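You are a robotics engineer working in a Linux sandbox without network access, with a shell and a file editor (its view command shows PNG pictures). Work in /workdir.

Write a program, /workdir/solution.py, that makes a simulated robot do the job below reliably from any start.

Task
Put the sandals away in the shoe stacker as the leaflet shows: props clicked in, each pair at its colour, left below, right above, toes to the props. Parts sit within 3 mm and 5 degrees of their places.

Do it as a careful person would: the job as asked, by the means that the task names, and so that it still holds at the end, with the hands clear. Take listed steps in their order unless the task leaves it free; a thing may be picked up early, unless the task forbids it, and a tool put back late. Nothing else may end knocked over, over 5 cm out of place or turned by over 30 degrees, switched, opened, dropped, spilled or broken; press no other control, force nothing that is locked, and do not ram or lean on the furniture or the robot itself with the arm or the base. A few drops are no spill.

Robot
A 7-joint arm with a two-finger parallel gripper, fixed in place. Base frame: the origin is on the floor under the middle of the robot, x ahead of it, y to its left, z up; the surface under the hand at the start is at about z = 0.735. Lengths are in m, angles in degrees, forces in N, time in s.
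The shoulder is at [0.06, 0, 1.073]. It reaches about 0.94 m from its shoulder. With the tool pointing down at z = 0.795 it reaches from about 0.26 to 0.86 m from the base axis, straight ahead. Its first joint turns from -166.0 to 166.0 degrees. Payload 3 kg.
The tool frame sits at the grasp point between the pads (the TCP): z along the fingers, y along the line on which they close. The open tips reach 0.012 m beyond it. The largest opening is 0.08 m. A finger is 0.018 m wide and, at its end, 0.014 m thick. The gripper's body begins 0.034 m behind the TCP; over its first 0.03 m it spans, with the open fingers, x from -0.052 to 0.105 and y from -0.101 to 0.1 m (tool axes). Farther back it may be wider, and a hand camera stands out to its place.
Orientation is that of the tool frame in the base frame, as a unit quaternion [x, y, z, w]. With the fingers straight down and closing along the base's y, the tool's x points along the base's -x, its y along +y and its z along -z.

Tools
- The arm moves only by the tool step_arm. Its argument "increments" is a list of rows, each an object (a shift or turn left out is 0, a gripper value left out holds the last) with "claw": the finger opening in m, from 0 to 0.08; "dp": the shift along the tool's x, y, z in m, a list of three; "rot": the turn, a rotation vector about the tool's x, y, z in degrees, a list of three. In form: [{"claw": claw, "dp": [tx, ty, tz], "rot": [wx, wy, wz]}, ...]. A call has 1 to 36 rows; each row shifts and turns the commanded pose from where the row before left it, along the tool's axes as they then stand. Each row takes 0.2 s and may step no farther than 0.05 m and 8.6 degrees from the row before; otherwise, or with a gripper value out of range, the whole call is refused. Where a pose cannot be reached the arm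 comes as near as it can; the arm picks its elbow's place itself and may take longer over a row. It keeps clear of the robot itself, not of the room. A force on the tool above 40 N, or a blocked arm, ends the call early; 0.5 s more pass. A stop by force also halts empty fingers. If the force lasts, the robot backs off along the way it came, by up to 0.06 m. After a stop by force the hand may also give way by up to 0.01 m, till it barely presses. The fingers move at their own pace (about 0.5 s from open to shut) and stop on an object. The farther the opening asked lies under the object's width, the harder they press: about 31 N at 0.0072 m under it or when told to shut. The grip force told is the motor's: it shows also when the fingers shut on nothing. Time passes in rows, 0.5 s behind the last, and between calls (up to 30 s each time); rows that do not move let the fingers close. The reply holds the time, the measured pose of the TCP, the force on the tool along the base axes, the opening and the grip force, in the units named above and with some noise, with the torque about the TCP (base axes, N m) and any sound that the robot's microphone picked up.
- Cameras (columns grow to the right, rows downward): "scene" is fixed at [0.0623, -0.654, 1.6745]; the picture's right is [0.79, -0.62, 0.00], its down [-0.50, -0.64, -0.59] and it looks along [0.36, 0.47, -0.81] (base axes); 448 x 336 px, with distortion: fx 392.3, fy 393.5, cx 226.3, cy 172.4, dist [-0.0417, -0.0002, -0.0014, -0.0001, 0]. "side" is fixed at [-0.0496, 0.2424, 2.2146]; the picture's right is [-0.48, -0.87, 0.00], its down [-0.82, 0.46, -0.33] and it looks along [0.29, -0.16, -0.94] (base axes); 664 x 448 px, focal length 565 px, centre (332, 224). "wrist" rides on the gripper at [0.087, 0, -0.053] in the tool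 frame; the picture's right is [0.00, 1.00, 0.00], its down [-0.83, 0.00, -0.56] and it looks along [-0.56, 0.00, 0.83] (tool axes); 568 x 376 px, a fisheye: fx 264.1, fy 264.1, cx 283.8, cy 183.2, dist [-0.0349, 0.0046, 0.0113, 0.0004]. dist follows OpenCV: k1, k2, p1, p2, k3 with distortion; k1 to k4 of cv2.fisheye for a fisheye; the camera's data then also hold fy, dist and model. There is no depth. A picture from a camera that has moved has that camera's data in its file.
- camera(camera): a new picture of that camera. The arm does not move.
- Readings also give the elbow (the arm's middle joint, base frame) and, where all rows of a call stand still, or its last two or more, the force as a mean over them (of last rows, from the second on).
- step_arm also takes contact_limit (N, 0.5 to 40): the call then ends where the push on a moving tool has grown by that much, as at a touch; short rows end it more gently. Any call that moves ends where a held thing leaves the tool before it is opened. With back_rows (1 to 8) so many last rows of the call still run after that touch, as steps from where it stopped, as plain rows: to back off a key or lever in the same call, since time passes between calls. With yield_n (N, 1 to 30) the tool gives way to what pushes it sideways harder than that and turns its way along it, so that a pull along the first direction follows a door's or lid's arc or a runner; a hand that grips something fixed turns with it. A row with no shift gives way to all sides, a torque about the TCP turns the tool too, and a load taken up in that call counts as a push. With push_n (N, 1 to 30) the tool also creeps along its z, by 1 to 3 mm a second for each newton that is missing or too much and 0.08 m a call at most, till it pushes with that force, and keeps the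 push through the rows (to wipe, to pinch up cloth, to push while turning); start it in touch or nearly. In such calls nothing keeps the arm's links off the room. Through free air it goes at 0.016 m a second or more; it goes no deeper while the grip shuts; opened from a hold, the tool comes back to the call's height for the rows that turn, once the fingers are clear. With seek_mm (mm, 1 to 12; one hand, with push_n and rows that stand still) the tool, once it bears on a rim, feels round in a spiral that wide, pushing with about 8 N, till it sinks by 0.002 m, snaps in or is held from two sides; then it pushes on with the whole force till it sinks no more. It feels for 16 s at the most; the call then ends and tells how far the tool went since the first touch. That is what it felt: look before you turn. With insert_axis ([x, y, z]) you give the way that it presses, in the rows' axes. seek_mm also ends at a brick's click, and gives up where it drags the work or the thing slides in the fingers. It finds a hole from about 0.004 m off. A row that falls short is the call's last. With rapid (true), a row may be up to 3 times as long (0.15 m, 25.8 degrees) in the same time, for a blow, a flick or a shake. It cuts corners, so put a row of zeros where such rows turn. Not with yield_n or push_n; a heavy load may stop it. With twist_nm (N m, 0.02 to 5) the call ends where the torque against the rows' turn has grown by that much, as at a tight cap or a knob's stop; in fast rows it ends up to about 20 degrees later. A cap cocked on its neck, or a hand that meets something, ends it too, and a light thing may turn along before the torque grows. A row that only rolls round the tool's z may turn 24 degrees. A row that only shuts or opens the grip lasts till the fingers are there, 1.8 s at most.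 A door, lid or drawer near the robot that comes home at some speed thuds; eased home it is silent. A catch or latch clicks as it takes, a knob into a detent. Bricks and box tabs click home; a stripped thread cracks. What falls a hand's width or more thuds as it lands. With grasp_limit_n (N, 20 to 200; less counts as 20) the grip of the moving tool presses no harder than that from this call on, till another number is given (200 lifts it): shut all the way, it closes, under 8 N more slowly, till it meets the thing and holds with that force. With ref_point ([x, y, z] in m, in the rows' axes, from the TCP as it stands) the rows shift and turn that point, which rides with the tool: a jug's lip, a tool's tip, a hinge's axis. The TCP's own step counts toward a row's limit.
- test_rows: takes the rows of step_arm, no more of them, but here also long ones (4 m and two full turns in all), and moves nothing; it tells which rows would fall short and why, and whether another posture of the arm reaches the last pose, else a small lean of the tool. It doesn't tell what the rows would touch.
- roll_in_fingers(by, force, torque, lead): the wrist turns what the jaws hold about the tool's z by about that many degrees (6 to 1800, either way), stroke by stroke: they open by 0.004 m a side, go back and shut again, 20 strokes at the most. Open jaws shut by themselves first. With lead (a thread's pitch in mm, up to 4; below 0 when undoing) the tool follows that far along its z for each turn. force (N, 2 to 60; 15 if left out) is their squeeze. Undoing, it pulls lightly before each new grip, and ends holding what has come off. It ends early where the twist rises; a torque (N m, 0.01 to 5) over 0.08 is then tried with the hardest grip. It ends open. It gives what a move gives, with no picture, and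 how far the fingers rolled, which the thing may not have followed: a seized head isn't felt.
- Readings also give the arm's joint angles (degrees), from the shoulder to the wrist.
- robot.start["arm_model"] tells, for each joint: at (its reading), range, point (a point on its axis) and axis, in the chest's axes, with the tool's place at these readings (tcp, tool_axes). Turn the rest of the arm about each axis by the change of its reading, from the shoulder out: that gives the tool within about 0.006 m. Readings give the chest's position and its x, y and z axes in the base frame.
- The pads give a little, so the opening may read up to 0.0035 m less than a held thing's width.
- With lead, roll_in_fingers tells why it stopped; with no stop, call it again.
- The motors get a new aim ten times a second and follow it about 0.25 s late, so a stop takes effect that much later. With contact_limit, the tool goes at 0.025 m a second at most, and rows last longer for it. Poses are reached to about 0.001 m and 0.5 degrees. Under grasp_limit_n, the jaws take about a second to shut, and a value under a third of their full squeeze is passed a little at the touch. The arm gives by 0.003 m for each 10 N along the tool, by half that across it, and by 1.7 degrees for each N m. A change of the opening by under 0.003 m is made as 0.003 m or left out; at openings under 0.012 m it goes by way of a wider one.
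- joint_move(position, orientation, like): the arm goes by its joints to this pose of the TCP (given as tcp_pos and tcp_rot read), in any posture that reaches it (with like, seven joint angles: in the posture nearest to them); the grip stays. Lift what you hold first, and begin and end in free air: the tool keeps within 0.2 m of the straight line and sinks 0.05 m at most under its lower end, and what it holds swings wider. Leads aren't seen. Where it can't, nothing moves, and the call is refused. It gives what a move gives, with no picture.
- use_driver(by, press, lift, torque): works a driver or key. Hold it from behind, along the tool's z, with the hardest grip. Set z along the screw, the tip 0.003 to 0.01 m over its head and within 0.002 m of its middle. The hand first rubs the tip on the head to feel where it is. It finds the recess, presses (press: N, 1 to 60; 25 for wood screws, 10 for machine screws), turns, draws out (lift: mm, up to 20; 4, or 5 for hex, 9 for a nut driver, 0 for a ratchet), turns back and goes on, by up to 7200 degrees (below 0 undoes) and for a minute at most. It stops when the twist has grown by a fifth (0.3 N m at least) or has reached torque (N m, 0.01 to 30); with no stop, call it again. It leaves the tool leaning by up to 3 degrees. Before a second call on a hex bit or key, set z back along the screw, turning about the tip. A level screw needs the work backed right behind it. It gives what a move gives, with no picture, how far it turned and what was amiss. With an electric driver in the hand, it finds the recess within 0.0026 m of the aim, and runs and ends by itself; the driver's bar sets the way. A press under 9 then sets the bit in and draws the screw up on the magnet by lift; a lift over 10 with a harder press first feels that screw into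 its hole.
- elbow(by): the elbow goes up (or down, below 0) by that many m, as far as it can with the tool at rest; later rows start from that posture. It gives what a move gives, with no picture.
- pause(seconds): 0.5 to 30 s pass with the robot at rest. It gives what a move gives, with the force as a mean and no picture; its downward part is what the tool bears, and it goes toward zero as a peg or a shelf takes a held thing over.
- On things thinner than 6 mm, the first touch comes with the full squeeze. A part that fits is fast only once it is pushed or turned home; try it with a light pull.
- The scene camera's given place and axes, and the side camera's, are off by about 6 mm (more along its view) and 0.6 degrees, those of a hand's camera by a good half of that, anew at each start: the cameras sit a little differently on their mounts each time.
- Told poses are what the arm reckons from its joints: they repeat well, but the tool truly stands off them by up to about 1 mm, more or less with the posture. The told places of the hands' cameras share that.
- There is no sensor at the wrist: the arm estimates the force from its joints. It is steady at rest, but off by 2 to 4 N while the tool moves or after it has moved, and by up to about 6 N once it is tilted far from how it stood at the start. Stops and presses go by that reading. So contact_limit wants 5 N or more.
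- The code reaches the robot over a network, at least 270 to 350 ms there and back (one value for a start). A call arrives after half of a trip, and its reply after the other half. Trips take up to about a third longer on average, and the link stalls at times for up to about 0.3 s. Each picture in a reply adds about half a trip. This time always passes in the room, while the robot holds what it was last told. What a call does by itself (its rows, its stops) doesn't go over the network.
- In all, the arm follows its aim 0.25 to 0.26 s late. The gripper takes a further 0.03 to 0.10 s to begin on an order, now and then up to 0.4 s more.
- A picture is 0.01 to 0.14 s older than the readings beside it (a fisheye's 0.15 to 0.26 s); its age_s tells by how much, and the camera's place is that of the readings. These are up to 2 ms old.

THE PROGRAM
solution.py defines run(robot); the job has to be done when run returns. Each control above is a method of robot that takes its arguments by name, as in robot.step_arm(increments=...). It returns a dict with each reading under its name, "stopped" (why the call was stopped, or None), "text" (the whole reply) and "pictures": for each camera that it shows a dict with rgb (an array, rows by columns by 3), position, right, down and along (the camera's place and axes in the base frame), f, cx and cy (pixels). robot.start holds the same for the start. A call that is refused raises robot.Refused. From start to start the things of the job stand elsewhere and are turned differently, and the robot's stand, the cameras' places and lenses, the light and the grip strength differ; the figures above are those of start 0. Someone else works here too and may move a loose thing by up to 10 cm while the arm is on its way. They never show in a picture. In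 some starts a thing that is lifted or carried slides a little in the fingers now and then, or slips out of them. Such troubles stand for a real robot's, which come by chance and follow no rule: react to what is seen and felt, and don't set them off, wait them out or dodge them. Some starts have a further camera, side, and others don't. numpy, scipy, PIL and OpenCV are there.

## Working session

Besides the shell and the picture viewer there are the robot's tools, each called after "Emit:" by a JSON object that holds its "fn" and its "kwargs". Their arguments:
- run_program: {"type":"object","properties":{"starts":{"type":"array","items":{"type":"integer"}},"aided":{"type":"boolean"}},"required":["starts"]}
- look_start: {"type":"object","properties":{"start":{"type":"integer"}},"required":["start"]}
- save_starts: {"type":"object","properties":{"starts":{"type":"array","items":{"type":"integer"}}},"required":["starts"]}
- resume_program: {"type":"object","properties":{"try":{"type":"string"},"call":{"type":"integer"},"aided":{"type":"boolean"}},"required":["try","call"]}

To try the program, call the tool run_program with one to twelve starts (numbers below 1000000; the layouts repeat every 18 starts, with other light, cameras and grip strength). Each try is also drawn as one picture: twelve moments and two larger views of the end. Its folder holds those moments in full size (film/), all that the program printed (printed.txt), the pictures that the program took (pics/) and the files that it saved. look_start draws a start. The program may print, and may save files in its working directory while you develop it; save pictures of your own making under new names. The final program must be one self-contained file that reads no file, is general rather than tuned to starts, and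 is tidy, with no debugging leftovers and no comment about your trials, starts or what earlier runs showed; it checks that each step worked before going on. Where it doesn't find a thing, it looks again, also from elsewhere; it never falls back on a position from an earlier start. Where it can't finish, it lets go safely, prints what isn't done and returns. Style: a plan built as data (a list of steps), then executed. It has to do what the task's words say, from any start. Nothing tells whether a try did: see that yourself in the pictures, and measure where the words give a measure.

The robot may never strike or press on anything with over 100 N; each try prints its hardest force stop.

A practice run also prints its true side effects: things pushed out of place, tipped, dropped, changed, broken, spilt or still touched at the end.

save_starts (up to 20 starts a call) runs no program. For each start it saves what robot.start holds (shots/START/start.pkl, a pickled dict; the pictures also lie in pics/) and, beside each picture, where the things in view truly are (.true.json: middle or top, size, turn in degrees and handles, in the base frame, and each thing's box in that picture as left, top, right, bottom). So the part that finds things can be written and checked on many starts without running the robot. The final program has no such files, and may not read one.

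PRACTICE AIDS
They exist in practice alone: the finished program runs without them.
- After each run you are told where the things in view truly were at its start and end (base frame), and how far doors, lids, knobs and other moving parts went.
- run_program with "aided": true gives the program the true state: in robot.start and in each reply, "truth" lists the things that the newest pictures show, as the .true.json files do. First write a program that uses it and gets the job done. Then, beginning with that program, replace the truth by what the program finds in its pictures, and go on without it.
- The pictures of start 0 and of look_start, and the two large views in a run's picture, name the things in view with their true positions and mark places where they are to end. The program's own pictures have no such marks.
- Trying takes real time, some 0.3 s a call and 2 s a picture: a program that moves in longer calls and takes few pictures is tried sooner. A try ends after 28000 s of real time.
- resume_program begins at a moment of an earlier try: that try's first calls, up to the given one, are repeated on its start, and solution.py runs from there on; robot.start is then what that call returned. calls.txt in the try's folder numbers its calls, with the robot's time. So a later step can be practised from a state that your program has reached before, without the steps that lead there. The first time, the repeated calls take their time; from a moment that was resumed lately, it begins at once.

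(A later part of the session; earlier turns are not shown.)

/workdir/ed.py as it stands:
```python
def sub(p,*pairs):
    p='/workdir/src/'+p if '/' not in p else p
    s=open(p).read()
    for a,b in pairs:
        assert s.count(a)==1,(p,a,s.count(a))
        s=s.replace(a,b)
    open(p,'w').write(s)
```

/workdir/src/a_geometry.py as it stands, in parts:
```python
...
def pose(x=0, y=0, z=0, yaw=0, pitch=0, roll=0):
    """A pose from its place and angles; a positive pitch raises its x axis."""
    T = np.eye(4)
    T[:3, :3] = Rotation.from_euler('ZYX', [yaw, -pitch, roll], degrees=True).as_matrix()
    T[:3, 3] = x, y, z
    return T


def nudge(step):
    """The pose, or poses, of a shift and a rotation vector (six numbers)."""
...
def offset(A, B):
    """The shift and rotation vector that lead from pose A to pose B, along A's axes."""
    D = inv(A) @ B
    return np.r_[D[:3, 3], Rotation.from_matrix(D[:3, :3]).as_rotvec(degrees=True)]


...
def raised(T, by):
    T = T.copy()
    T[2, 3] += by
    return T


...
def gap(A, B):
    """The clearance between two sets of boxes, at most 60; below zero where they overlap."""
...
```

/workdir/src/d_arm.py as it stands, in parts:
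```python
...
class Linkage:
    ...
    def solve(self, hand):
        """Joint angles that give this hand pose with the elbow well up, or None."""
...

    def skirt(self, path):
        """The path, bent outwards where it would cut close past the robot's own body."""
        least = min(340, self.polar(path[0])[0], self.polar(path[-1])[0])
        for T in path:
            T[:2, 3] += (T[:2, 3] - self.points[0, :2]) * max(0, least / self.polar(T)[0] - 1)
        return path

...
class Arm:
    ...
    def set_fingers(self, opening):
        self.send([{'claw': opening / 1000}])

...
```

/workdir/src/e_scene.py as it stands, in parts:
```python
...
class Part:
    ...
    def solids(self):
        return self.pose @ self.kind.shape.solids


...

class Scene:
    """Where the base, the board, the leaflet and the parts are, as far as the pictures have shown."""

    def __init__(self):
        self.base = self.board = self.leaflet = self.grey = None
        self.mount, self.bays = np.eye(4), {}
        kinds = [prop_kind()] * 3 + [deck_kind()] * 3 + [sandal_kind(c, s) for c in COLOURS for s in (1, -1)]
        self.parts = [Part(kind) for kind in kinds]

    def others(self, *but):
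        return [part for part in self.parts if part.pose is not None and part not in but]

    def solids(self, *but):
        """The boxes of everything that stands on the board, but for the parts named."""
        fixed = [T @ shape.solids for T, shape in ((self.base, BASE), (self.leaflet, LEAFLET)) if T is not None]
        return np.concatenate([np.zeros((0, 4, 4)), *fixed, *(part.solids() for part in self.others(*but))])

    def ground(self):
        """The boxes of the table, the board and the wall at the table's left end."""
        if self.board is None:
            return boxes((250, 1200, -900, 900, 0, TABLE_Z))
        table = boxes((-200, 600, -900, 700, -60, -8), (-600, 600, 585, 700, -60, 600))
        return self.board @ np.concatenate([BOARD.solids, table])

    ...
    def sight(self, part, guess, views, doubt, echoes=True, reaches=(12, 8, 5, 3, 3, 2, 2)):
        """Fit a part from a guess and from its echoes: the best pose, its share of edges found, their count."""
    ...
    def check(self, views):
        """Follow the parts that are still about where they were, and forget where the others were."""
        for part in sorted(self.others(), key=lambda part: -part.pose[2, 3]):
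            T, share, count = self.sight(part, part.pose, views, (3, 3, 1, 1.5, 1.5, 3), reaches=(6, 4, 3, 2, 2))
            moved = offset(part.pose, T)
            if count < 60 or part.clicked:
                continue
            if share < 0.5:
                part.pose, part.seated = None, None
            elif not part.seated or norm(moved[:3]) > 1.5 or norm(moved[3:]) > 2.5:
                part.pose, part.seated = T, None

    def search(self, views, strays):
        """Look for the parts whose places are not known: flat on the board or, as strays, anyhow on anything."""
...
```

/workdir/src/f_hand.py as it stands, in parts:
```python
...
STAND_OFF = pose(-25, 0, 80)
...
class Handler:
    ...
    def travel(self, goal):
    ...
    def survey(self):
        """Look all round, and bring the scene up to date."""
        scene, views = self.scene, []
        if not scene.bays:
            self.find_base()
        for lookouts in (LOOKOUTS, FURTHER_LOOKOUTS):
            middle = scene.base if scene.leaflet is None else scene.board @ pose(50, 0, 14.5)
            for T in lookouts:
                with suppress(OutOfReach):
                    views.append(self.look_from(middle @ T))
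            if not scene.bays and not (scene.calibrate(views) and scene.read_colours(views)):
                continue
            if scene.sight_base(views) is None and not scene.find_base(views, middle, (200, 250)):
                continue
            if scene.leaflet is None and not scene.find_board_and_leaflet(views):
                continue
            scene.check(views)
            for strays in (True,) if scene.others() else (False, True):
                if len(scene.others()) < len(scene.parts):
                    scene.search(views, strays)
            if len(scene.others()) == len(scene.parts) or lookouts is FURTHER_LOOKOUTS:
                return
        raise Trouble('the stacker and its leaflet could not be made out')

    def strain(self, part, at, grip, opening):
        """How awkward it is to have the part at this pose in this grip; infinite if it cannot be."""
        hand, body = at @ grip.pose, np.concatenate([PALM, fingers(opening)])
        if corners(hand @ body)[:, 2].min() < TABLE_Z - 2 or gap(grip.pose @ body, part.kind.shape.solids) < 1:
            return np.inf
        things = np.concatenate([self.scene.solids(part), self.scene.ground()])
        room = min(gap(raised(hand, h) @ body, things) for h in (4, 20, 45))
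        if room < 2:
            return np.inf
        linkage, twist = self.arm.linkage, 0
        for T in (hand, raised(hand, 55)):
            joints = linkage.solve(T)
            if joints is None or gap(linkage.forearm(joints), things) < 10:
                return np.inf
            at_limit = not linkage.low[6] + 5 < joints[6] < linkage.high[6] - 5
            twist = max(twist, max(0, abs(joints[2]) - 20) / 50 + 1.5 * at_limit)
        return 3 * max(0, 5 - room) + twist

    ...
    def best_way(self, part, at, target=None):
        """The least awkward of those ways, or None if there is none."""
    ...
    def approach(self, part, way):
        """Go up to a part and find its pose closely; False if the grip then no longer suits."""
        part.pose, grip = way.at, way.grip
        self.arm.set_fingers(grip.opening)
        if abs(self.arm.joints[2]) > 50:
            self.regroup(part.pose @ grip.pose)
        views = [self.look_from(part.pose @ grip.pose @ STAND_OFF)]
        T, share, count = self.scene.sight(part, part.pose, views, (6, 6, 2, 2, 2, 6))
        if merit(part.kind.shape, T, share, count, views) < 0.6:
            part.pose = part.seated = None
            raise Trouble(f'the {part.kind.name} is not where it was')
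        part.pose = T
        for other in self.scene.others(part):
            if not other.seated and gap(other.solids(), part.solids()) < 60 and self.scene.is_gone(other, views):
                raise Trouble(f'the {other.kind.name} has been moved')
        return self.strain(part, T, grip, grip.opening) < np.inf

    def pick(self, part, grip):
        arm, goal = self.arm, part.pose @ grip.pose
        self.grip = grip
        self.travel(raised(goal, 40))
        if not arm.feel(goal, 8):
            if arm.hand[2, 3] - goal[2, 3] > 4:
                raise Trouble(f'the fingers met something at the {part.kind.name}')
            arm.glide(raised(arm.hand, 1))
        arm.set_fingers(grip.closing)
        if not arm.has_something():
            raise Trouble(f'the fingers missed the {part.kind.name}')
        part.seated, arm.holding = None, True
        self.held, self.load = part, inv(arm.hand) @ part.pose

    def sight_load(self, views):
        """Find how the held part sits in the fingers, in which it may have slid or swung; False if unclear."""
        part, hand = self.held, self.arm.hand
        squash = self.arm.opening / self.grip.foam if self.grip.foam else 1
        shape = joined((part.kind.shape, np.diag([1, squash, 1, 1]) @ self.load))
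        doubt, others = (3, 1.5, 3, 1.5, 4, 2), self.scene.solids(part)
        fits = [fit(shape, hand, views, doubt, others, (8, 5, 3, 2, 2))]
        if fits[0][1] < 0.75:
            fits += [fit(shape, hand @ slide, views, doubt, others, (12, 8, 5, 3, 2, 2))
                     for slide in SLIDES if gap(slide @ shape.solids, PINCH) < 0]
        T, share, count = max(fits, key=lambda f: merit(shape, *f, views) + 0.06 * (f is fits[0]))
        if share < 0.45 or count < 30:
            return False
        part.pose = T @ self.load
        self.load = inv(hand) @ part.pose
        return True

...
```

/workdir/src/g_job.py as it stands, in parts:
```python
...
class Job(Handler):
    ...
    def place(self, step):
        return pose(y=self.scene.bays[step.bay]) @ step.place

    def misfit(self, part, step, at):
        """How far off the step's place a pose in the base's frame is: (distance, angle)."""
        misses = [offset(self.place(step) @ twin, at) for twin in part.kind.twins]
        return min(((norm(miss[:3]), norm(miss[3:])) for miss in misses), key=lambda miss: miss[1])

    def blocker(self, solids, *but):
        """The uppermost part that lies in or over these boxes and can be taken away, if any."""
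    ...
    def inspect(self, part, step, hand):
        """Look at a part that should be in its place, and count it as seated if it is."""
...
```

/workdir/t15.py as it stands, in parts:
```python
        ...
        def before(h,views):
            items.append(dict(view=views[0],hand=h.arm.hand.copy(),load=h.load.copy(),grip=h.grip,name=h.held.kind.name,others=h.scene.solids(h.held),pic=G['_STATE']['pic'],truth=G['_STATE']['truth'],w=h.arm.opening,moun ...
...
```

```bash
cd /workdir; cat src/g_job.py debug.py build.sh lg.sh replay.py dev.py
```

```text
# ----------------------------------------------------------------------------------------- job

# Where the parts go, in the frame of their bay.
SOCKET, FLOOR, RAMP = pose(101), pose(), pose(2.9, 0, 44.3, pitch=12.8)
TREAD = RAMP @ pose(-18.7, 0, 9)

# hovers: the heights over its place at which the part is lined up. clicks: whether it is pushed home.
Step = namedtuple('Step', 'part bay place hovers clicks')
PLAN = [*(Step('prop', colour, SOCKET, (50, 19), True) for colour in COLOURS),
        *(Step(f'left {colour} sandal', colour, FLOOR, (45, 10), False) for colour in COLOURS),
        *(Step('deck', colour, RAMP, (45, 14), False) for colour in COLOURS),
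        *(Step(f'right {colour} sandal', colour, TREAD, (45, 10), False) for colour in COLOURS)]
MOST_MISHAPS, MOST_TRIES = 25, 12


class Job(Handler):
    """Carries out the plan, always at the first step that does not hold yet."""

    def to_do(self):
        return [step for step in PLAN if not any(part.seated is step for part in self.scene.parts)]

    def place(self, step):
        return pose(y=self.scene.bays[step.bay]) @ step.place

    def misfit(self, part, step, at):
        """How far off the step's place a pose in the base's frame is: (distance, angle)."""
        misses = [offset(self.place(step) @ twin, at) for twin in part.kind.twins]
        return min(((norm(miss[:3]), norm(miss[3:])) for miss in misses), key=lambda miss: miss[1])

    def blocker(self, solids, *but):
        """The uppermost part that lies in or over these boxes and can be taken away, if any."""
        above = np.concatenate([pose(z=z) @ solids for z in range(5, 90, 8)])
        low = solids[:, 2, 3].min()
        found = [part for part in self.scene.others(*but) if not part.clicked and gap(part.solids(), above) < -1.5
                 and (not part.seated or part.solids()[:, 2, 3].min() > low)]
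        if not found:
            return None
        top = max(found, key=lambda part: part.solids()[:, 2, 3].min())
        return self.blocker(top.solids(), top, *but) or top

    def put_aside(self, part, target=None, shun=None):
        """Move a part to a free spot of the board; False if there is no way to do that."""
        found = self.stopover(part, target, shun)
        if found and self.approach(part, found[0]):
            self.pick(part, found[0].grip)
            self.set_down(found[1])
        return bool(found)

    def make_room(self, part, *targets):
        """Put aside something that is close to a part or to where it has to go, if possible something loose."""
        near = np.concatenate([T @ part.kind.shape.solids for T in (part.pose, *targets)])
        distances = {other: gap(other.solids(), near) for other in self.scene.others(part) if not other.clicked}
        for other in sorted(distances, key=lambda other: (bool(other.seated), distances[other])):
            if distances[other] < 50 and self.put_aside(self.blocker(other.solids(), other, part) or other, shun=near):
                return
        raise Trouble(f'the {part.kind.name} cannot be taken where it lies')

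    def inspect(self, part, step, hand):
        """Look at a part that should be in its place, and count it as seated if it is."""
        scene = self.scene
        part.pose = scene.base @ self.place(step) if part.clicked else part.pose
        part.seated = step if part.clicked else None
        views = [self.look_from(hand @ STAND_OFF)]
        base = scene.sight_base(views)
        if base is None:
            raise Trouble('the base is not where it was')
        T, share, count = scene.sight(part, base @ self.place(step), views, (4, 4, 1.5, 2, 2, 4))
        if merit(part.kind.shape, T, share, count, views) < 0.55:
            part.pose, part.seated, part.clicked = None, None, False
            raise Trouble(f'the {step.part} is not to be seen in its place')
        if not part.clicked:
            distance, angle = self.misfit(part, step, inv(base) @ T)
            part.pose = scene.base @ inv(base) @ T
            part.seated = step if distance < 1.8 and angle < 3 and not step.clicks else None

    def put_in(self, step):
        for _ in range(3):
            goal = self.line_up(self.place(step), step.hovers)
            if self.click_in(goal) if step.clicks else self.lower(goal):
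                return
        raise Trouble(f'the {step.part} does not go into its place')

    def attempt(self, step):
        """Do the step or, if something has to be done first, that."""
        scene = self.scene
        target = scene.base @ self.place(step)
        parts = [part for part in scene.others() if part.kind.name == step.part and not part.seated]
        if not parts:
            raise Trouble(f'no {step.part} is to be seen')
        part = min(parts, key=lambda part: norm(part.pose[:3, 3] - target[:3, 3]))
        other = self.blocker(target @ part.kind.shape.solids, part) or self.blocker(part.solids(), part)
        if other:
            return self.put_aside(other, shun=target @ part.kind.shape.solids) or self.make_room(other)
        way = self.best_way(part, part.pose, target)
        if way is None:
            return self.put_aside(part, target) or self.make_room(part, target)
        if not self.approach(part, way):
            return
        distance, angle = self.misfit(part, step, inv(scene.base) @ part.pose)
        if distance < 3 and angle < 5 and not step.clicks:
            self.inspect(part, step, part.pose @ way.grip.pose)
            if part.seated:
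                return
        self.pick(part, way.grip)
        if step.clicks and distance < 8 and angle < 10:
            self.click_in(self.arm.hand)
            part.clicked = part.clicked or distance < 2
        else:
            self.put_in(step)
        self.release()
        self.inspect(part, step, self.arm.hand)

    def work(self):
        """Go on until a survey finds every step done, or until trying again is of no use."""
        tries, mishaps, sure = [0] * len(PLAN), 0, False
        while mishaps < MOST_MISHAPS and max(tries) <= MOST_TRIES:
            try:
                if not sure:
                    self.survey()
                    if not self.to_do():
                        return
                step = self.to_do()[0]
                tries[[s is step for s in PLAN].index(True)] += 1
                self.attempt(step)
                sure = bool(self.to_do())
            except (Trouble, self.robot.Refused) as trouble:
                print(f'Looking again: {trouble}')
                mishaps, sure = mishaps + 1, False
                self.let_go()


def run(robot):
    job = Job(robot)
    job.work()
    for step in job.to_do():
        print(f'Not done: the {step.part} in the {step.bay} bay')


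# ======== development only
import pickle as _pickle, time as _time, traceback as _tb, zlib as _zlib
np.set_printoptions(precision=1, suppress=True, linewidth=200)
_real_run = run
_LOG = []
_STATE = {'t': 0, 'n': 0, 'pic': 0, 'truth': None, 'job': None}
def log(*a):
    _LOG.append('[%3d p%d %5.1f] ' % (_STATE['n'], _STATE['pic'], _STATE['t']) + ' '.join(str(x) for x in a))
class Recorder:
    def __init__(s, robot):
        s._r = robot; s.start = robot.start; s.Refused = robot.Refused; s.tape = [('start', {}, s._pack(robot.start))]
    def _pack(s, r):
        r = dict(r); r['pictures'] = {k: dict(p, rgb=cv2.imencode('.png', p['rgb'])[1].tobytes()) for k, p in r.get('pictures', {}).items() if k == 'wrist'}; return r
    def __getattr__(s, name):
        def call(**kw):
            try: r = getattr(s._r, name)(**kw)
            except s.Refused as e:
                s.tape.append((name, kw, 'REFUSED ' + str(e))); log('REFUSED', name, e); raise
            s.tape.append((name, kw, s._pack(r)))
            _STATE['n'] += 1
            _STATE['t'] = r.get('time', _STATE['t'])
            if name == 'camera': _STATE['pic'] += 1
            if r.get('truth') and name == 'camera': _STATE['truth'] = r['truth']
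            if name == 'test_rows':
                if 'fall short' in r['text']: log('   test:', r['text'][r['text'].find('(row'):][:90].replace('\n', ' '))
            elif name != 'camera':
                extra = [l[:110] for l in r['text'].split('\n') if not l.startswith(('time', 'tcp_', 'ft_force', 'moment', 'grip_w', 'grasp_f', 'joint', 'elbow', 'chest', 'stops so', 'mean force'))]
                if extra: log('   >>', name, extra, 'F', r.get('ft_force'))
            return r
        return call
def _truth(name, T):
    tr = _STATE['truth']
    if not tr: return ''
    key = {'prop': 'deck prop', 'deck': 'stacker deck', 'base': 'stacker base'}.get(name) or name.split()[1]
    c = {'prop': (0, 0, 37.5), 'deck': (0, 0, 10.4), 'base': (0, 0, 6)}.get(name, (0, 0, 19.8))
    p = apply(T, np.array([c], float))[0]
    ts = [t for t in tr if t['name'].startswith(key)]
    if not ts: return 'truth: not in view'
    t = min(ts, key=lambda t: norm(np.array(t['centre']) * 1000 - p))
    yaw = t['yaw'] + (0 if 'sandal' in name else 90); dy = wrap(heading(T) - yaw)
    if name == 'prop': dy = (dy + 90) % 180 - 90
    return 'err %s yaw %.1f tilt %.1f/%s' % ((p - np.array(t['centre']) * 1000) @ pose(yaw=heading(T))[:3, :3], dy, slant(T[:3, 2]), t['tilt'])
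def _six(T): return np.r_[T[:3, 3], heading(T), np.degrees(np.arcsin(T[2, 0])), np.degrees(np.arcsin(T[2, 1]))]
def _hook(cls, name, after=None, before=None):
    f = getattr(cls, name)
    def g(self, *a, **k):
        if before: before(self, *a, **k)
        t = _time.process_time(); r = f(self, *a, **k); _STATE['dt'] = _time.process_time() - t
        if after: after(self, r, *a, **k)
        return r
    setattr(cls, name, g)
def _parts(sc):
    for p in sc.parts:
        log('     ', p.kind.name, 'MISSING' if p.pose is None else (_six(inv(sc.base) @ p.pose), 'seated' if p.seated else '', _truth(p.kind.name, p.pose)))
def _sight(sc, r, part, guess, views, *a, **k):
    if len(views) == 1 or tuple(a[0]) == (3, 3, 1, 1.5, 1.5, 3):
        log('   sight', part.kind.name, 'share %.2f n %d merit %.2f' % (r[1], r[2], merit(part.kind.shape, *r, views)), 'moved', offset(guess, r[0]), _truth(part.kind.name, r[0]) if len(views) == 1 else '')
_hook(Scene, 'sight', _sight)
_hook(Scene, 'sight_base', lambda sc, r, *a: log('   base', None if r is None else (_six(inv(_STATE['b0']) @ r), _truth('base', r)), 'share %.2f n %d' % _STATE['fit'][1:]), lambda sc, *a: _STATE.update(b0=sc.base))
_hook(Scene, 'find_base', lambda sc, r, *a: log('find_base', r, None if sc.base is None else (_six(sc.base), _truth('base', sc.base)), '%.1fs' % _STATE['dt']))
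_hook(Scene, 'calibrate', lambda sc, r, *a: log('calibrate', r, offset(np.eye(4), sc.mount).round(2).tolist(), _six(sc.base), _truth('base', sc.base)))
_hook(Scene, 'read_colours', lambda sc, r, *a: log('colours', r, sc.grey, sc.bays))
_hook(Scene, 'find_board_and_leaflet', lambda sc, r, *a: log('board', r, _six(inv(sc.base) @ sc.board), None if sc.leaflet is None else _six(inv(sc.base) @ sc.leaflet)))
_hook(Scene, 'search', lambda sc, r, v, strays: log('search', strays, len(sc.others()), '%.1fs' % _STATE['dt']))
_hook(Handler, 'survey', lambda h, r: _parts(h.scene), lambda h: log('SURVEY'))
_hook(Handler, 'regroup', None, lambda h, g: log('REGROUP', h.arm.joints))
_hook(Handler, 'stopover', lambda h, r, p, *a: log('stopover', p.kind.name, None if r is None else (_six(r[0].grip.pose), _six(inv(h.scene.base) @ r[1])), '%.1fs' % _STATE['dt']))
_hook(Handler, 'approach', None, lambda h, p, w: log(' approach', p.kind.name, _six(inv(h.scene.base) @ p.pose), 'grip', _six(w.grip.pose), w.grip.opening, 'strain %.1f' % w.strain))
_hook(Handler, 'pick', lambda h, r, p, g: log(' picked', offset(p.pose @ g.pose, h.arm.hand), 'w %.1f f %.1f' % (h.arm.opening, h.arm.squeeze), h.arm.joints.round()))
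_hook(Handler, 'sight_load', lambda h, r, v: log('   load', r, offset(h.grip.pose, inv(h.load)), 'fits', _STATE['fits'] - _STATE['f0'], 'first %.2f n %d' % _STATE['hist'][_STATE['f0']], 'best %.2f' % max(x[0] for x in _STATE['hist'][_STATE['f0']:]), _truth(h.held.kind.name, h.held.pose)), lambda h, v: _STATE.update(f0=_STATE['fits']))
_hook(Handler, 'line_up', lambda h, r, *a: log(' lined up', offset(r, h.arm.hand), h.arm.joints.round()))
_hook(Handler, 'lower', lambda h, r, g: log(' lowered', r, offset(g, h.arm.hand)))
_hook(Handler, 'click_in', lambda h, r, g: log(' click', r, h.held.clicked, offset(g, h.arm.hand)))
_hook(Handler, 'let_go', None, lambda h: log('TROUBLE', _tb.format_exc().strip().split('\n')[-1], _six(h.arm.hand), 'w %.1f' % h.arm.opening))
_hook(Arm, 'settle', lambda a, r, g: log('   settled in', _STATE['n'] - _STATE['n0'], offset(g, a.hand).round(2).tolist()), lambda a, g: _STATE.update(n0=_STATE['n']))
_hook(Job, 'attempt', None, lambda j, s: log('STEP', s.part, s.bay))
_hook(Job, 'inspect', lambda j, r, p, s, h: log(' INSPECT', s.part, s.bay, bool(p.seated), min((offset(j.scene.base @ j.place(s) @ t, p.pose) for t in p.kind.twins), key=norm)))
_hook(Job, 'work', None, lambda j: _STATE.update(job=j))
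_fit = fit
def fit(*a, **k):
    _STATE['fit'] = r = _fit(*a, **k); _STATE['fits'] += 1; _STATE['hist'].append(r[1:]); return r
_STATE.update(fits=0, hist=[]); MOST_MISHAPS, MOST_TRIES = 7, 7
def run(robot):
    rec = Recorder(robot); t0 = _time.process_time()
    try: _real_run(rec)
    except Exception:
        log(_tb.format_exc()); print(_tb.format_exc()[-600:])
    finally:
        log('END cpu %.0f' % (_time.process_time() - t0))
        if type(robot).__name__ != 'Tape':
            open('log.txt', 'w').write('\n'.join(_LOG) + '\n'); _pickle.dump(rec.tape, open('tape.pkl', 'wb'))
        print('calls', _STATE['n'], 'pics', _STATE['pic'], 'time', _STATE['t'])
#!/bin/sh
cd /workdir
if [ "$1" = final ]; then cat src/*.py > solution.py; else cat src/*.py debug.py > solution.py; fi
python3 -c "import ast;ast.parse(open('solution.py').read())" && wc -l solution.py
#!/bin/sh
# lg.sh RUN : the outline of a run's log
grep -v "   sight\|       \|   base\|   load\|settled\|force on the tool changed\|^\[.*\] search" /workdir/runs/$1/log.txt | cut -c1-${2:-170}
"""replay.py RUN [own]: run the current (or the run's own) program on a recorded tape until it diverges"""
import pickle,sys,glob,numpy as np,cv2
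class Diverged(BaseException): pass
class Tape:
    replay=True
    class Refused(Exception): pass
    def __init__(s,run,stop=None):
        s.tape=pickle.load(open(f'/workdir/runs/{run}/tape.pkl','rb')); s.i=0; s.start=s.unpack(s.tape[0][2]); s.stop=stop; s.pics=0
    def unpack(s,r):
        r=dict(r); r['pictures']={k:dict(p,rgb=cv2.imdecode(np.frombuffer(p['rgb'],np.uint8),1)) for k,p in r['pictures'].items()}; return r
    def __getattr__(s,name):
        def call(**kw):
            s.i+=1
            if s.stop is not None and s.pics>=s.stop and name!='test_rows': raise Diverged('stop')
            if s.i>=len(s.tape) or s.tape[s.i][0]!=name: raise Diverged(f'{s.i} {name} vs {s.tape[min(s.i,len(s.tape)-1)][0]}')
            r=s.tape[s.i][2]; s.pics+=name=='camera'
            if isinstance(r,str): raise s.Refused(r)
            return s.unpack(r)
        return call
def replay(run,own=False,stop=None,patch=None):
    src=open(f'/workdir/runs/{run}/solution.py').read() if own else ''.join(open(f).read() for f in sorted(glob.glob('/workdir/src/*.py'))+['/workdir/debug.py'])
    G={'__name__':'sol'}; exec(compile(src,'sol','exec'),G); G['VIEWS']=[]
    G['_hook'](G['Handler'],'look',lambda h,v:(G['VIEWS'].append(v),setattr(v,'hand',h.arm.hand),setattr(v,'truth',G['_STATE']['truth'])))
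    if patch: patch(G)
    try: G['run'](Tape(run,stop))
    except Diverged as e: G['_LOG'].append('DIVERGED '+str(e))
    return G
if __name__=='__main__':
    G=replay(sys.argv[1],len(sys.argv)>2); print('\n'.join(G['_LOG']))
import pickle,time,sys,glob,os
src=''.join(open(f).read() for f in sorted(glob.glob('/workdir/src/*.py')))
exec(compile(src,'sol','exec'),globals())
np.set_printoptions(precision=2,suppress=True,linewidth=200)
FLIP=np.diag([-1.,1,-1,1])
def finger_boxes(w):
    h=w/2
    return boxes(*[b for s in (-1,1) for b in ((-10,10,s*(h-2),s*(h+15),-13,13),(-12,12,s*(h+4),s*(h+36),-36,-8))])
def tool_of(pic):
    C=np.eye(4); C[:3,:3]=Rotation.from_matrix(np.array([pic['right'],pic['down'],pic['along']]).T).as_matrix(); C[:3,3]=np.array(pic['position'])*1000
    M=np.eye(4); M[:3,:3]=Rotation.from_matrix(np.array([[0,1,0],[-0.829,0,-0.559],[-0.559,0,0.829]]).T).as_matrix(); M[:3,3]=87,0,-53
    return C@inv(M)
def load(run,mount=np.eye(4)):
    S=pickle.load(open(f'/workdir/runs/{run}/shots.pkl','rb')); Vs=[]
    for s in S:
        p=s['pictures']['wrist']; T=tool_of(p); v=View(p,T@finger_boxes(s.get('w',0.08)*1000),mount); v.tag=s.get('tag'); v.truth=s.get('truth'); v.tool=T; v.raw=p['rgb']; Vs.append(v)
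    return Vs
def truth_pose(t):
    yaw=t['yaw']+(90 if 'sandal' not in t['name'] else 0)
    z=757.5 if t['name']=='stacker base' else t['foot_top_z'][0]*1000
    return pose(t['centre'][0]*1000,t['centre'][1]*1000,z,yaw)
def draw(v,items,zoom=2,crop=None,others=()):
    im=cv2.resize(v.raw[...,::-1],None,fx=zoom,fy=zoom,interpolation=cv2.INTER_CUBIC); im=(im*(0.75+0.25*cv2.resize(v.field,None,fx=zoom,fy=zoom)[...,None])).astype(np.uint8); allp=[]
    sol=np.array([b for sh,T in items for b in T@sh.solids]+list(others))
    for sh,T in items:
        P=apply(T,sh.edges[:,:3]); uv=v.project(P[v.sees_edges(placed(sh.edges,T),sol)]); allp.append(uv)
        for a in (uv+0.5)*zoom-0.5: cv2.circle(im,tuple(np.round(a).astype(int)),1 if zoom>1 else 0,(0,255,0),-1)
    if crop is not None:
        c=allp[0].mean(0) if len(allp[0]) else np.array([284,188]); o=np.clip((c-crop).astype(int),0,[568-2*crop[0],376-2*crop[1]])*zoom
        im=im[o[1]:o[1]+2*crop[1]*zoom,o[0]:o[0]+2*crop[0]*zoom]
    return im[::-1,::-1].copy()
def sheet(ims,n,out='/workdir/v/a.png'):
    ims=list(ims)
    while len(ims)%n: ims.append(ims[0]*0)
    cv2.imwrite(out,np.vstack([np.hstack(ims[i:i+n]) for i in range(0,len(ims),n)]))
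def calibrate_dev(Vs,B,use=None):
    marks=lattice((-100,0,100),(-130,0,130),(0,)); obs=[]
    for v in (Vs if use is None else [Vs[i] for i in use]):
        T,share,n=fit(BASE,B,[v],(8,8,5,1,1,2),reaches=(12,8,5,3,3,2,2))
        if share>0.6 and n>250: obs.append((v,v.project(apply(T,marks)),v.sees(apply(T,marks))))
    def res(x):
        P=apply(B@pose(*x[6:]),marks); M=nudge(x[:6])
        return np.concatenate([(v.project(P,v.told@M)-q)[ok].ravel() for v,q,ok in obs]+[x[:3]/4,x[3:6]/0.4,[(B[2,3]+x[8]-757.5)/0.3]])
    r=least_squares(res,np.zeros(10),loss='soft_l1',f_scale=0.5); x=r.x
    for v in Vs: v.camera=v.told@nudge(x[:6])
    return B@pose(*x[6:]),x,len(obs),np.median(abs(r.fun))
def six(T): return np.r_[T[:3,3],heading(T),np.degrees(np.arcsin(np.clip(T[2,0],-1,1))),np.degrees(np.arcsin(np.clip(T[2,1],-1,1)))].round(1)
def recorded(run):
    """the wrist pictures of a recorded run with the hand's pose, the opening and the truth"""
    out=[]; last=None
    for n,kw,r in pickle.load(open(f'/workdir/runs/{run}/tape.pkl','rb')):
        if isinstance(r,str): continue
        if 'tcp_pos' in r: last=r
        if n=='camera':
            p=r['pictures']['wrist']; p=dict(p,rgb=cv2.imdecode(np.frombuffer(p['rgb'],np.uint8),1))
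            T=np.eye(4); T[:3]=np.c_[Rotation.from_quat(last['tcp_rot']).as_matrix(),np.array(last['tcp_pos'])*1000]
            out.append((p,T@TO_TOOL,last['grip_width']*1000,r.get('truth')))
    return out
def mkview(rec,sc):
    p,H,w,tr=rec; v=View(p,H,fingers(w),sc.mount); v.raw=p['rgb']; v.hand=H; v.truth=tr
    v.classify(0.6*np.median(v.rgb,axis=(0,1)) if sc.grey is None else sc.grey); return v
def first_survey(R,n0=1):
    sc=Scene(); v=mkview(R[n0-1],sc); ov=OVERVIEWS[n0-1]
    assert sc.find_base([v],ov@pose(pitch=20)@pose(z=BAY_Z-1060),(330,520))
    V=[mkview(r,sc) for r in R[n0:n0+6]]
    assert sc.calibrate(V) and sc.read_colours(V); sc.sight_base(V); assert sc.find_board_and_leaflet(V)
    return sc,V
def terr(name,T,views):
    key={'prop':'deck prop','deck':'stacker deck','base':'stacker base'}.get(name) or name.split()[1]
    c={'prop':(0,0,37.5),'deck':(0,0,10.4),'base':(0,0,6)}.get(name,(0,0,19.8)); p=apply(T,np.array([c],float))[0]
    ts=[t for v in views for t in (v.truth or []) if t['name'].startswith(key)]
    if not ts: return 'no truth'
    t=min(ts,key=lambda t:norm(np.array(t['centre'])*1000-p)); dy=wrap(heading(T)-t['yaw']-(0 if 'sandal' in name else 90))
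    if name=='prop': dy=(dy+90)%180-90
    return 'err %s yaw %.1f tilt %.1f/%s'%(((p-np.array(t['centre'])*1000)@pose(yaw=heading(T))[:3,:3]).round(1),dy,slant(T[:3,2]),t['tilt'])
def show_parts(sc,V):
    for p in sc.parts:
        if p.pose is None: print('  ',p.kind.name,'MISSING'); continue
        _,sh,n=sc.sight(p,p.pose,V,(1,1,1,1,1,1),False,(2,)); print('  ',p.kind.name,six(inv(sc.base)@p.pose),'share %.2f n %d merit %.2f'%(sh,n,merit(p.kind.shape,p.pose,sh,n,V)),terr(p.kind.name,p.pose,V))
```

```bash
cd /workdir; ls runs; for r in 012_start0 012_start8; do echo == $r; grep -n "SURVEY" runs/$r/log.txt | head; awk '/SURVEY/{c++} c==2' runs/$r/log.txt | grep "sight\|base" | head -14 | cut -c1-170; done
```

```text
002_start0
003_start0
004_start0
005_start1
005_start12
005_start15
005_start3
005_start5
005_start7
006_start8
007_start0
008_start0
009_start0
009_start1
009_start8
010_start0
010_start1
010_start8
011_start18
012_start0
012_start1
012_start8
== 012_start0
1:[  0 p0   0.0] SURVEY
232:[283 p59 532.8] SURVEY
279:[333 p68 633.0] SURVEY
320:[367 p79 717.4] SURVEY
361:[401 p90 790.4] SURVEY
402:[435 p101 866.5] SURVEY
443:[469 p112 941.8] SURVEY
[301 p65 563.6]    base (array([-0.1,  0.1, -1. , -0. ,  0. ,  0.1]), 'err [ 0.5 -0.8 -0.1] yaw -0.5 tilt 0.1/0') share 0.76 n 7291
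[301 p65 563.6]    sight right blue sandal share 0.94 n 672 merit 0.85 moved [ 1.3  0.1 -1.6 -0.4 -0.7  0.2] 
[301 p65 563.6]    sight right yellow sandal share 0.88 n 755 merit 0.78 moved [-0.3 -0.1 -1.  -0.2 -1.5 -0.1] 
[301 p65 563.6]    sight right red sandal share 0.94 n 659 merit 0.85 moved [-0.2 -0.2 -0.4 -0.3  0.  -0. ] 
[301 p65 563.6]    sight deck share 0.70 n 689 merit 0.62 moved [ 0.  -1.4 -1.4  1.8 -0.7  0.7] 
[301 p65 563.6]    sight deck share 0.83 n 822 merit 0.70 moved [-1.  -0.4 -0.2 -0.   0.2 -0. ] 
[301 p65 563.6]    sight deck share 0.72 n 636 merit 0.64 moved [ 0.   0.2 -0.8 -0.3  0.1  0. ] 
[301 p65 563.6]    sight left blue sandal share 0.69 n 172 merit 0.61 moved [ 0.8  0.2 -1.1 -0.1 -0.4  0.2] 
[301 p65 563.6]    sight left red sandal share 0.70 n 109 merit 0.57 moved [-0.4 -0.4 -0.3  0.  -0.2  0. ] 
[301 p65 563.6]    sight prop share 0.75 n 506 merit 0.66 moved [-0.3 -0.5 -0.4 -0.1 -0.3 -0.7] 
[301 p65 563.6]    sight prop share 0.72 n 451 merit 0.67 moved [-0.5 -0.1 -0.5 -0.1 -0.1 -0.3] 
[301 p65 563.6]    sight prop share 0.74 n 456 merit 0.66 moved [-0.4 -0.5 -0.6 -0.  -0.3  0.2] 
[301 p65 563.6]    sight left yellow sandal share 0.53 n 91 merit 0.46 moved [ 0.1  3.  -0.1 -0.4  0.2 -1.4] 
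[305 p66 576.2]    sight right yellow sandal share 0.88 n 104 merit 0.75 moved [ 0.1 -0.2 -0.7  0.  -1.2 -0.1] err [ 1.1 -0.3  0.7] yaw -0.3 tilt 12.5/13
== 012_start8
1:[  0 p0   0.0] SURVEY
223:[279 p57 487.9] SURVEY
288:[359 p70 649.5] SURVEY
322:[382 p77 706.0] SURVEY
355:[405 p84 750.6] SURVEY
[297 p63 518.1]    base (array([-0.1, -0. , -0.8,  0.1, -0.1, -0. ]), 'err [-0.3  1.  -0.4] yaw 0.1 tilt 0.1/0') share 0.80 n 7162
[297 p63 518.1]    sight right blue sandal share 0.95 n 653 merit 0.88 moved [ 0.4  0.2 -0.7 -0.1 -0.3  0.1] 
[297 p63 518.1]    sight right red sandal share 0.94 n 659 merit 0.87 moved [-0.1 -0.7 -0.4 -1.   0.2  0. ] 
[297 p63 518.1]    sight right yellow sandal share 0.89 n 755 merit 0.83 moved [-0.4  0.1 -0.8  0.2 -0.4 -0. ] 
[297 p63 518.1]    sight deck share 0.72 n 679 merit 0.66 moved [ 0.1  0.3 -1.   0.1  0.1 -0. ] 
[297 p63 518.1]    sight deck share 0.76 n 706 merit 0.67 moved [-0.3 -1.4 -0.7  1.8 -0.3 -0.3] 
[297 p63 518.1]    sight deck share 0.90 n 820 merit 0.77 moved [-0.3  0.8 -0.1  0.3  0.   0.1] 
[297 p63 518.1]    sight left blue sandal share 0.78 n 175 merit 0.68 moved [ 0.   0.  -0.3 -0.   0.3 -0.2] 
[297 p63 518.1]    sight prop share 0.78 n 508 merit 0.68 moved [-0.1  1.  -0.4  1.  -0.1  0.1] 
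[297 p63 518.1]    sight prop share 0.74 n 388 merit 0.66 moved [-0.5 -0.6 -0.6 -0.2  0.1  0.3] 
[297 p63 518.1]    sight prop share 0.74 n 444 merit 0.68 moved [-0.5 -0.1 -0.5 -0.3  0.1 -0.6] 
[297 p63 518.1]    sight left yellow sandal share 0.52 n 88 merit 0.46 moved [-0.5  2.1 -0.2 -0.4  0.4 -1.6] 
[297 p63 518.1]    sight left red sandal share 0.68 n 124 merit 0.56 moved [-0.4 -0.3  0.1  0.2  0.2 -0. ] 
[301 p64 531.9]    sight right yellow sandal share 0.90 n 104 merit 0.82 moved [-0.  -0.1 -0.7 -0.   0.2 -0.1] err [ 0.8  2.  -0.1] yaw -0.3 tilt 12.5/13
```

```bash
cd /workdir; cat ed.py; cat > /tmp/p1.py <<'EOF'
from ed import sub
sub('d_arm.py',
('''    def skirt(self, path):''','''    def twist(self, joints):
        """How awkward a posture is: the elbow swung out, or the last joint at its limit."""
        if joints is None:
            return np.inf
        return max(0, abs(joints[2]) - 20) / 50 + 1.5 * (not self.low[6] + 5 < joints[6] < self.high[6] - 5)

    def skirt(self, path):'''))
sub('e_scene.py',
('''    def ground(self):''','''    def over(self, solids, *but):
        """The parts that lie in or over these boxes, but for those named."""
        above = np.concatenate([pose(z=z) @ solids for z in range(5, 90, 8)])
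        return [part for part in self.others(*but) if not part.clicked and gap(part.solids(), above) < -1.5
                and (not part.seated or part.solids()[:, 2, 3].min() > solids[:, 2, 3].min())]

    def ground(self):'''),
('''            T, share, count = self.sight(part, part.pose, views, (3, 3, 1, 1.5, 1.5, 3), reaches=(6, 4, 3, 2, 2))
            moved = offset(part.pose, T)
            if count < 60 or part.clicked:
                continue
            if share < 0.5:
                part.pose, part.seated = None, None
            elif not part.seated or norm(moved[:3]) > 1.5 or norm(moved[3:]) > 2.5:
                part.pose, part.seated = T, None
''','''            if part.clicked or (part.seated and self.over(part.solids(), part)):
                continue
            T, share, count = self.sight(part, part.pose, views, (3, 3, 1, 1.5, 1.5, 3), reaches=(6, 4, 3, 2, 2))
            distance, angle = misfit(part.pose, T)
            if count >= 60 and share < 0.5:
                part.pose, part.seated = None, None
            elif count >= 60 and (not part.seated or distance > 1.8 or angle > 3):
                part.pose, part.seated = T, None
'''),
('''class Scene:
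''','''def misfit(A, B):
    """The distance and the angle between two poses of a part. Height, which pictures tell least well, counts half."""
    miss = offset(A, B)
    return norm(miss[:3] * (1, 1, 0.5)), norm(miss[3:])


class Scene:
'''))
sub('f_hand.py',
('''            scene.check(views)
''','''            before = {part: part.pose for part in scene.others()}
            scene.check(views)
'''),
('''                    scene.search(views, strays)
''','''                    scene.search(views, strays)
            for part, T in before.items():
                if part.pose is None and scene.over(T @ part.kind.shape.solids):
                    part.pose = T
'''),
('''            at_limit = not linkage.low[6] + 5 < joints[6] < linkage.high[6] - 5
            twist = max(twist, max(0, abs(joints[2]) - 20) / 50 + 1.5 * at_limit)
''','''            twist = max(twist, linkage.twist(joints))
'''),
('''        self.arm.set_fingers(grip.opening)
        if abs''','''        if abs'''),
('''        self.grip = grip
        self.travel(raised(goal, 40))''','''        self.grip = grip
        arm.set_fingers(grip.opening)
        self.travel(raised(goal, 40))'''),
('''        part.pose = T @ self.load
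        self.load = inv(hand) @ part.pose
''','''        # Squashed foam looks turned although the pads hold it straight.
        self.load = nudge(offset(hand, T) * (1, 1, 1, 1, 1, not self.grip.foam)) @ self.load
        part.pose = hand @ self.load
'''))
sub('g_job.py',
('''        misses = [offset(self.place(step) @ twin, at) for twin in part.kind.twins]
        return min(((norm(miss[:3]), norm(miss[3:])) for miss in misses), key=lambda miss: miss[1])
''','''        return min((misfit(self.place(step) @ twin, at) for twin in part.kind.twins), key=lambda miss: miss[1])
'''),
('''        above = np.concatenate([pose(z=z) @ solids for z in range(5, 90, 8)])
        low = solids[:, 2, 3].min()
        found = [part for part in self.scene.others(*but) if not part.clicked and gap(part.solids(), above) < -1.5
                 and (not part.seated or part.solids()[:, 2, 3].min() > low)]
        if not found:
            return None
        top = max(found, key=lambda part: part.solids()[:, 2, 3].min())
        return self.blocker(top.solids(), top, *but) or top
''','''        top = max(self.scene.over(solids, *but), key=lambda part: part.solids()[:, 2, 3].min(), default=None)
        return top and (self.blocker(top.solids(), top, *but) or top)
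'''),
('distance < 1.8 and angle < 3 and','distance < 1.9 and angle < 3 and'),
('''        way = self.best_way(part, part.pose, target)
        if way is None:''','''        distance, angle = self.misfit(part, step, inv(scene.base) @ part.pose)
        if distance < 4 and angle < 6 and not step.clicks:
            linkage = self.arm.linkage
            hands = [part.pose @ grip.pose for grip in part.kind.grips[:2]]
            self.inspect(part, step, min(hands, key=lambda T: linkage.twist(linkage.solve(T @ STAND_OFF))))
            if part.seated:
                return
        way = self.best_way(part, part.pose, target)
        if way is None:'''),
('''        if distance < 3 and angle < 5 and not step.clicks:
            self.inspect(part, step, part.pose @ way.grip.pose)
            if part.seated:
                return
        self.pick''','''        self.pick'''))
EOF
python3 /tmp/p1.py && ./build.sh
```

```text
def sub(p,*pairs):
    p='/workdir/src/'+p if '/' not in p else p
    s=open(p).read()
    for a,b in pairs:
        assert s.count(a)==1,(p,a,s.count(a))
        s=s.replace(a,b)
    open(p,'w').write(s)
1456 solution.py
```

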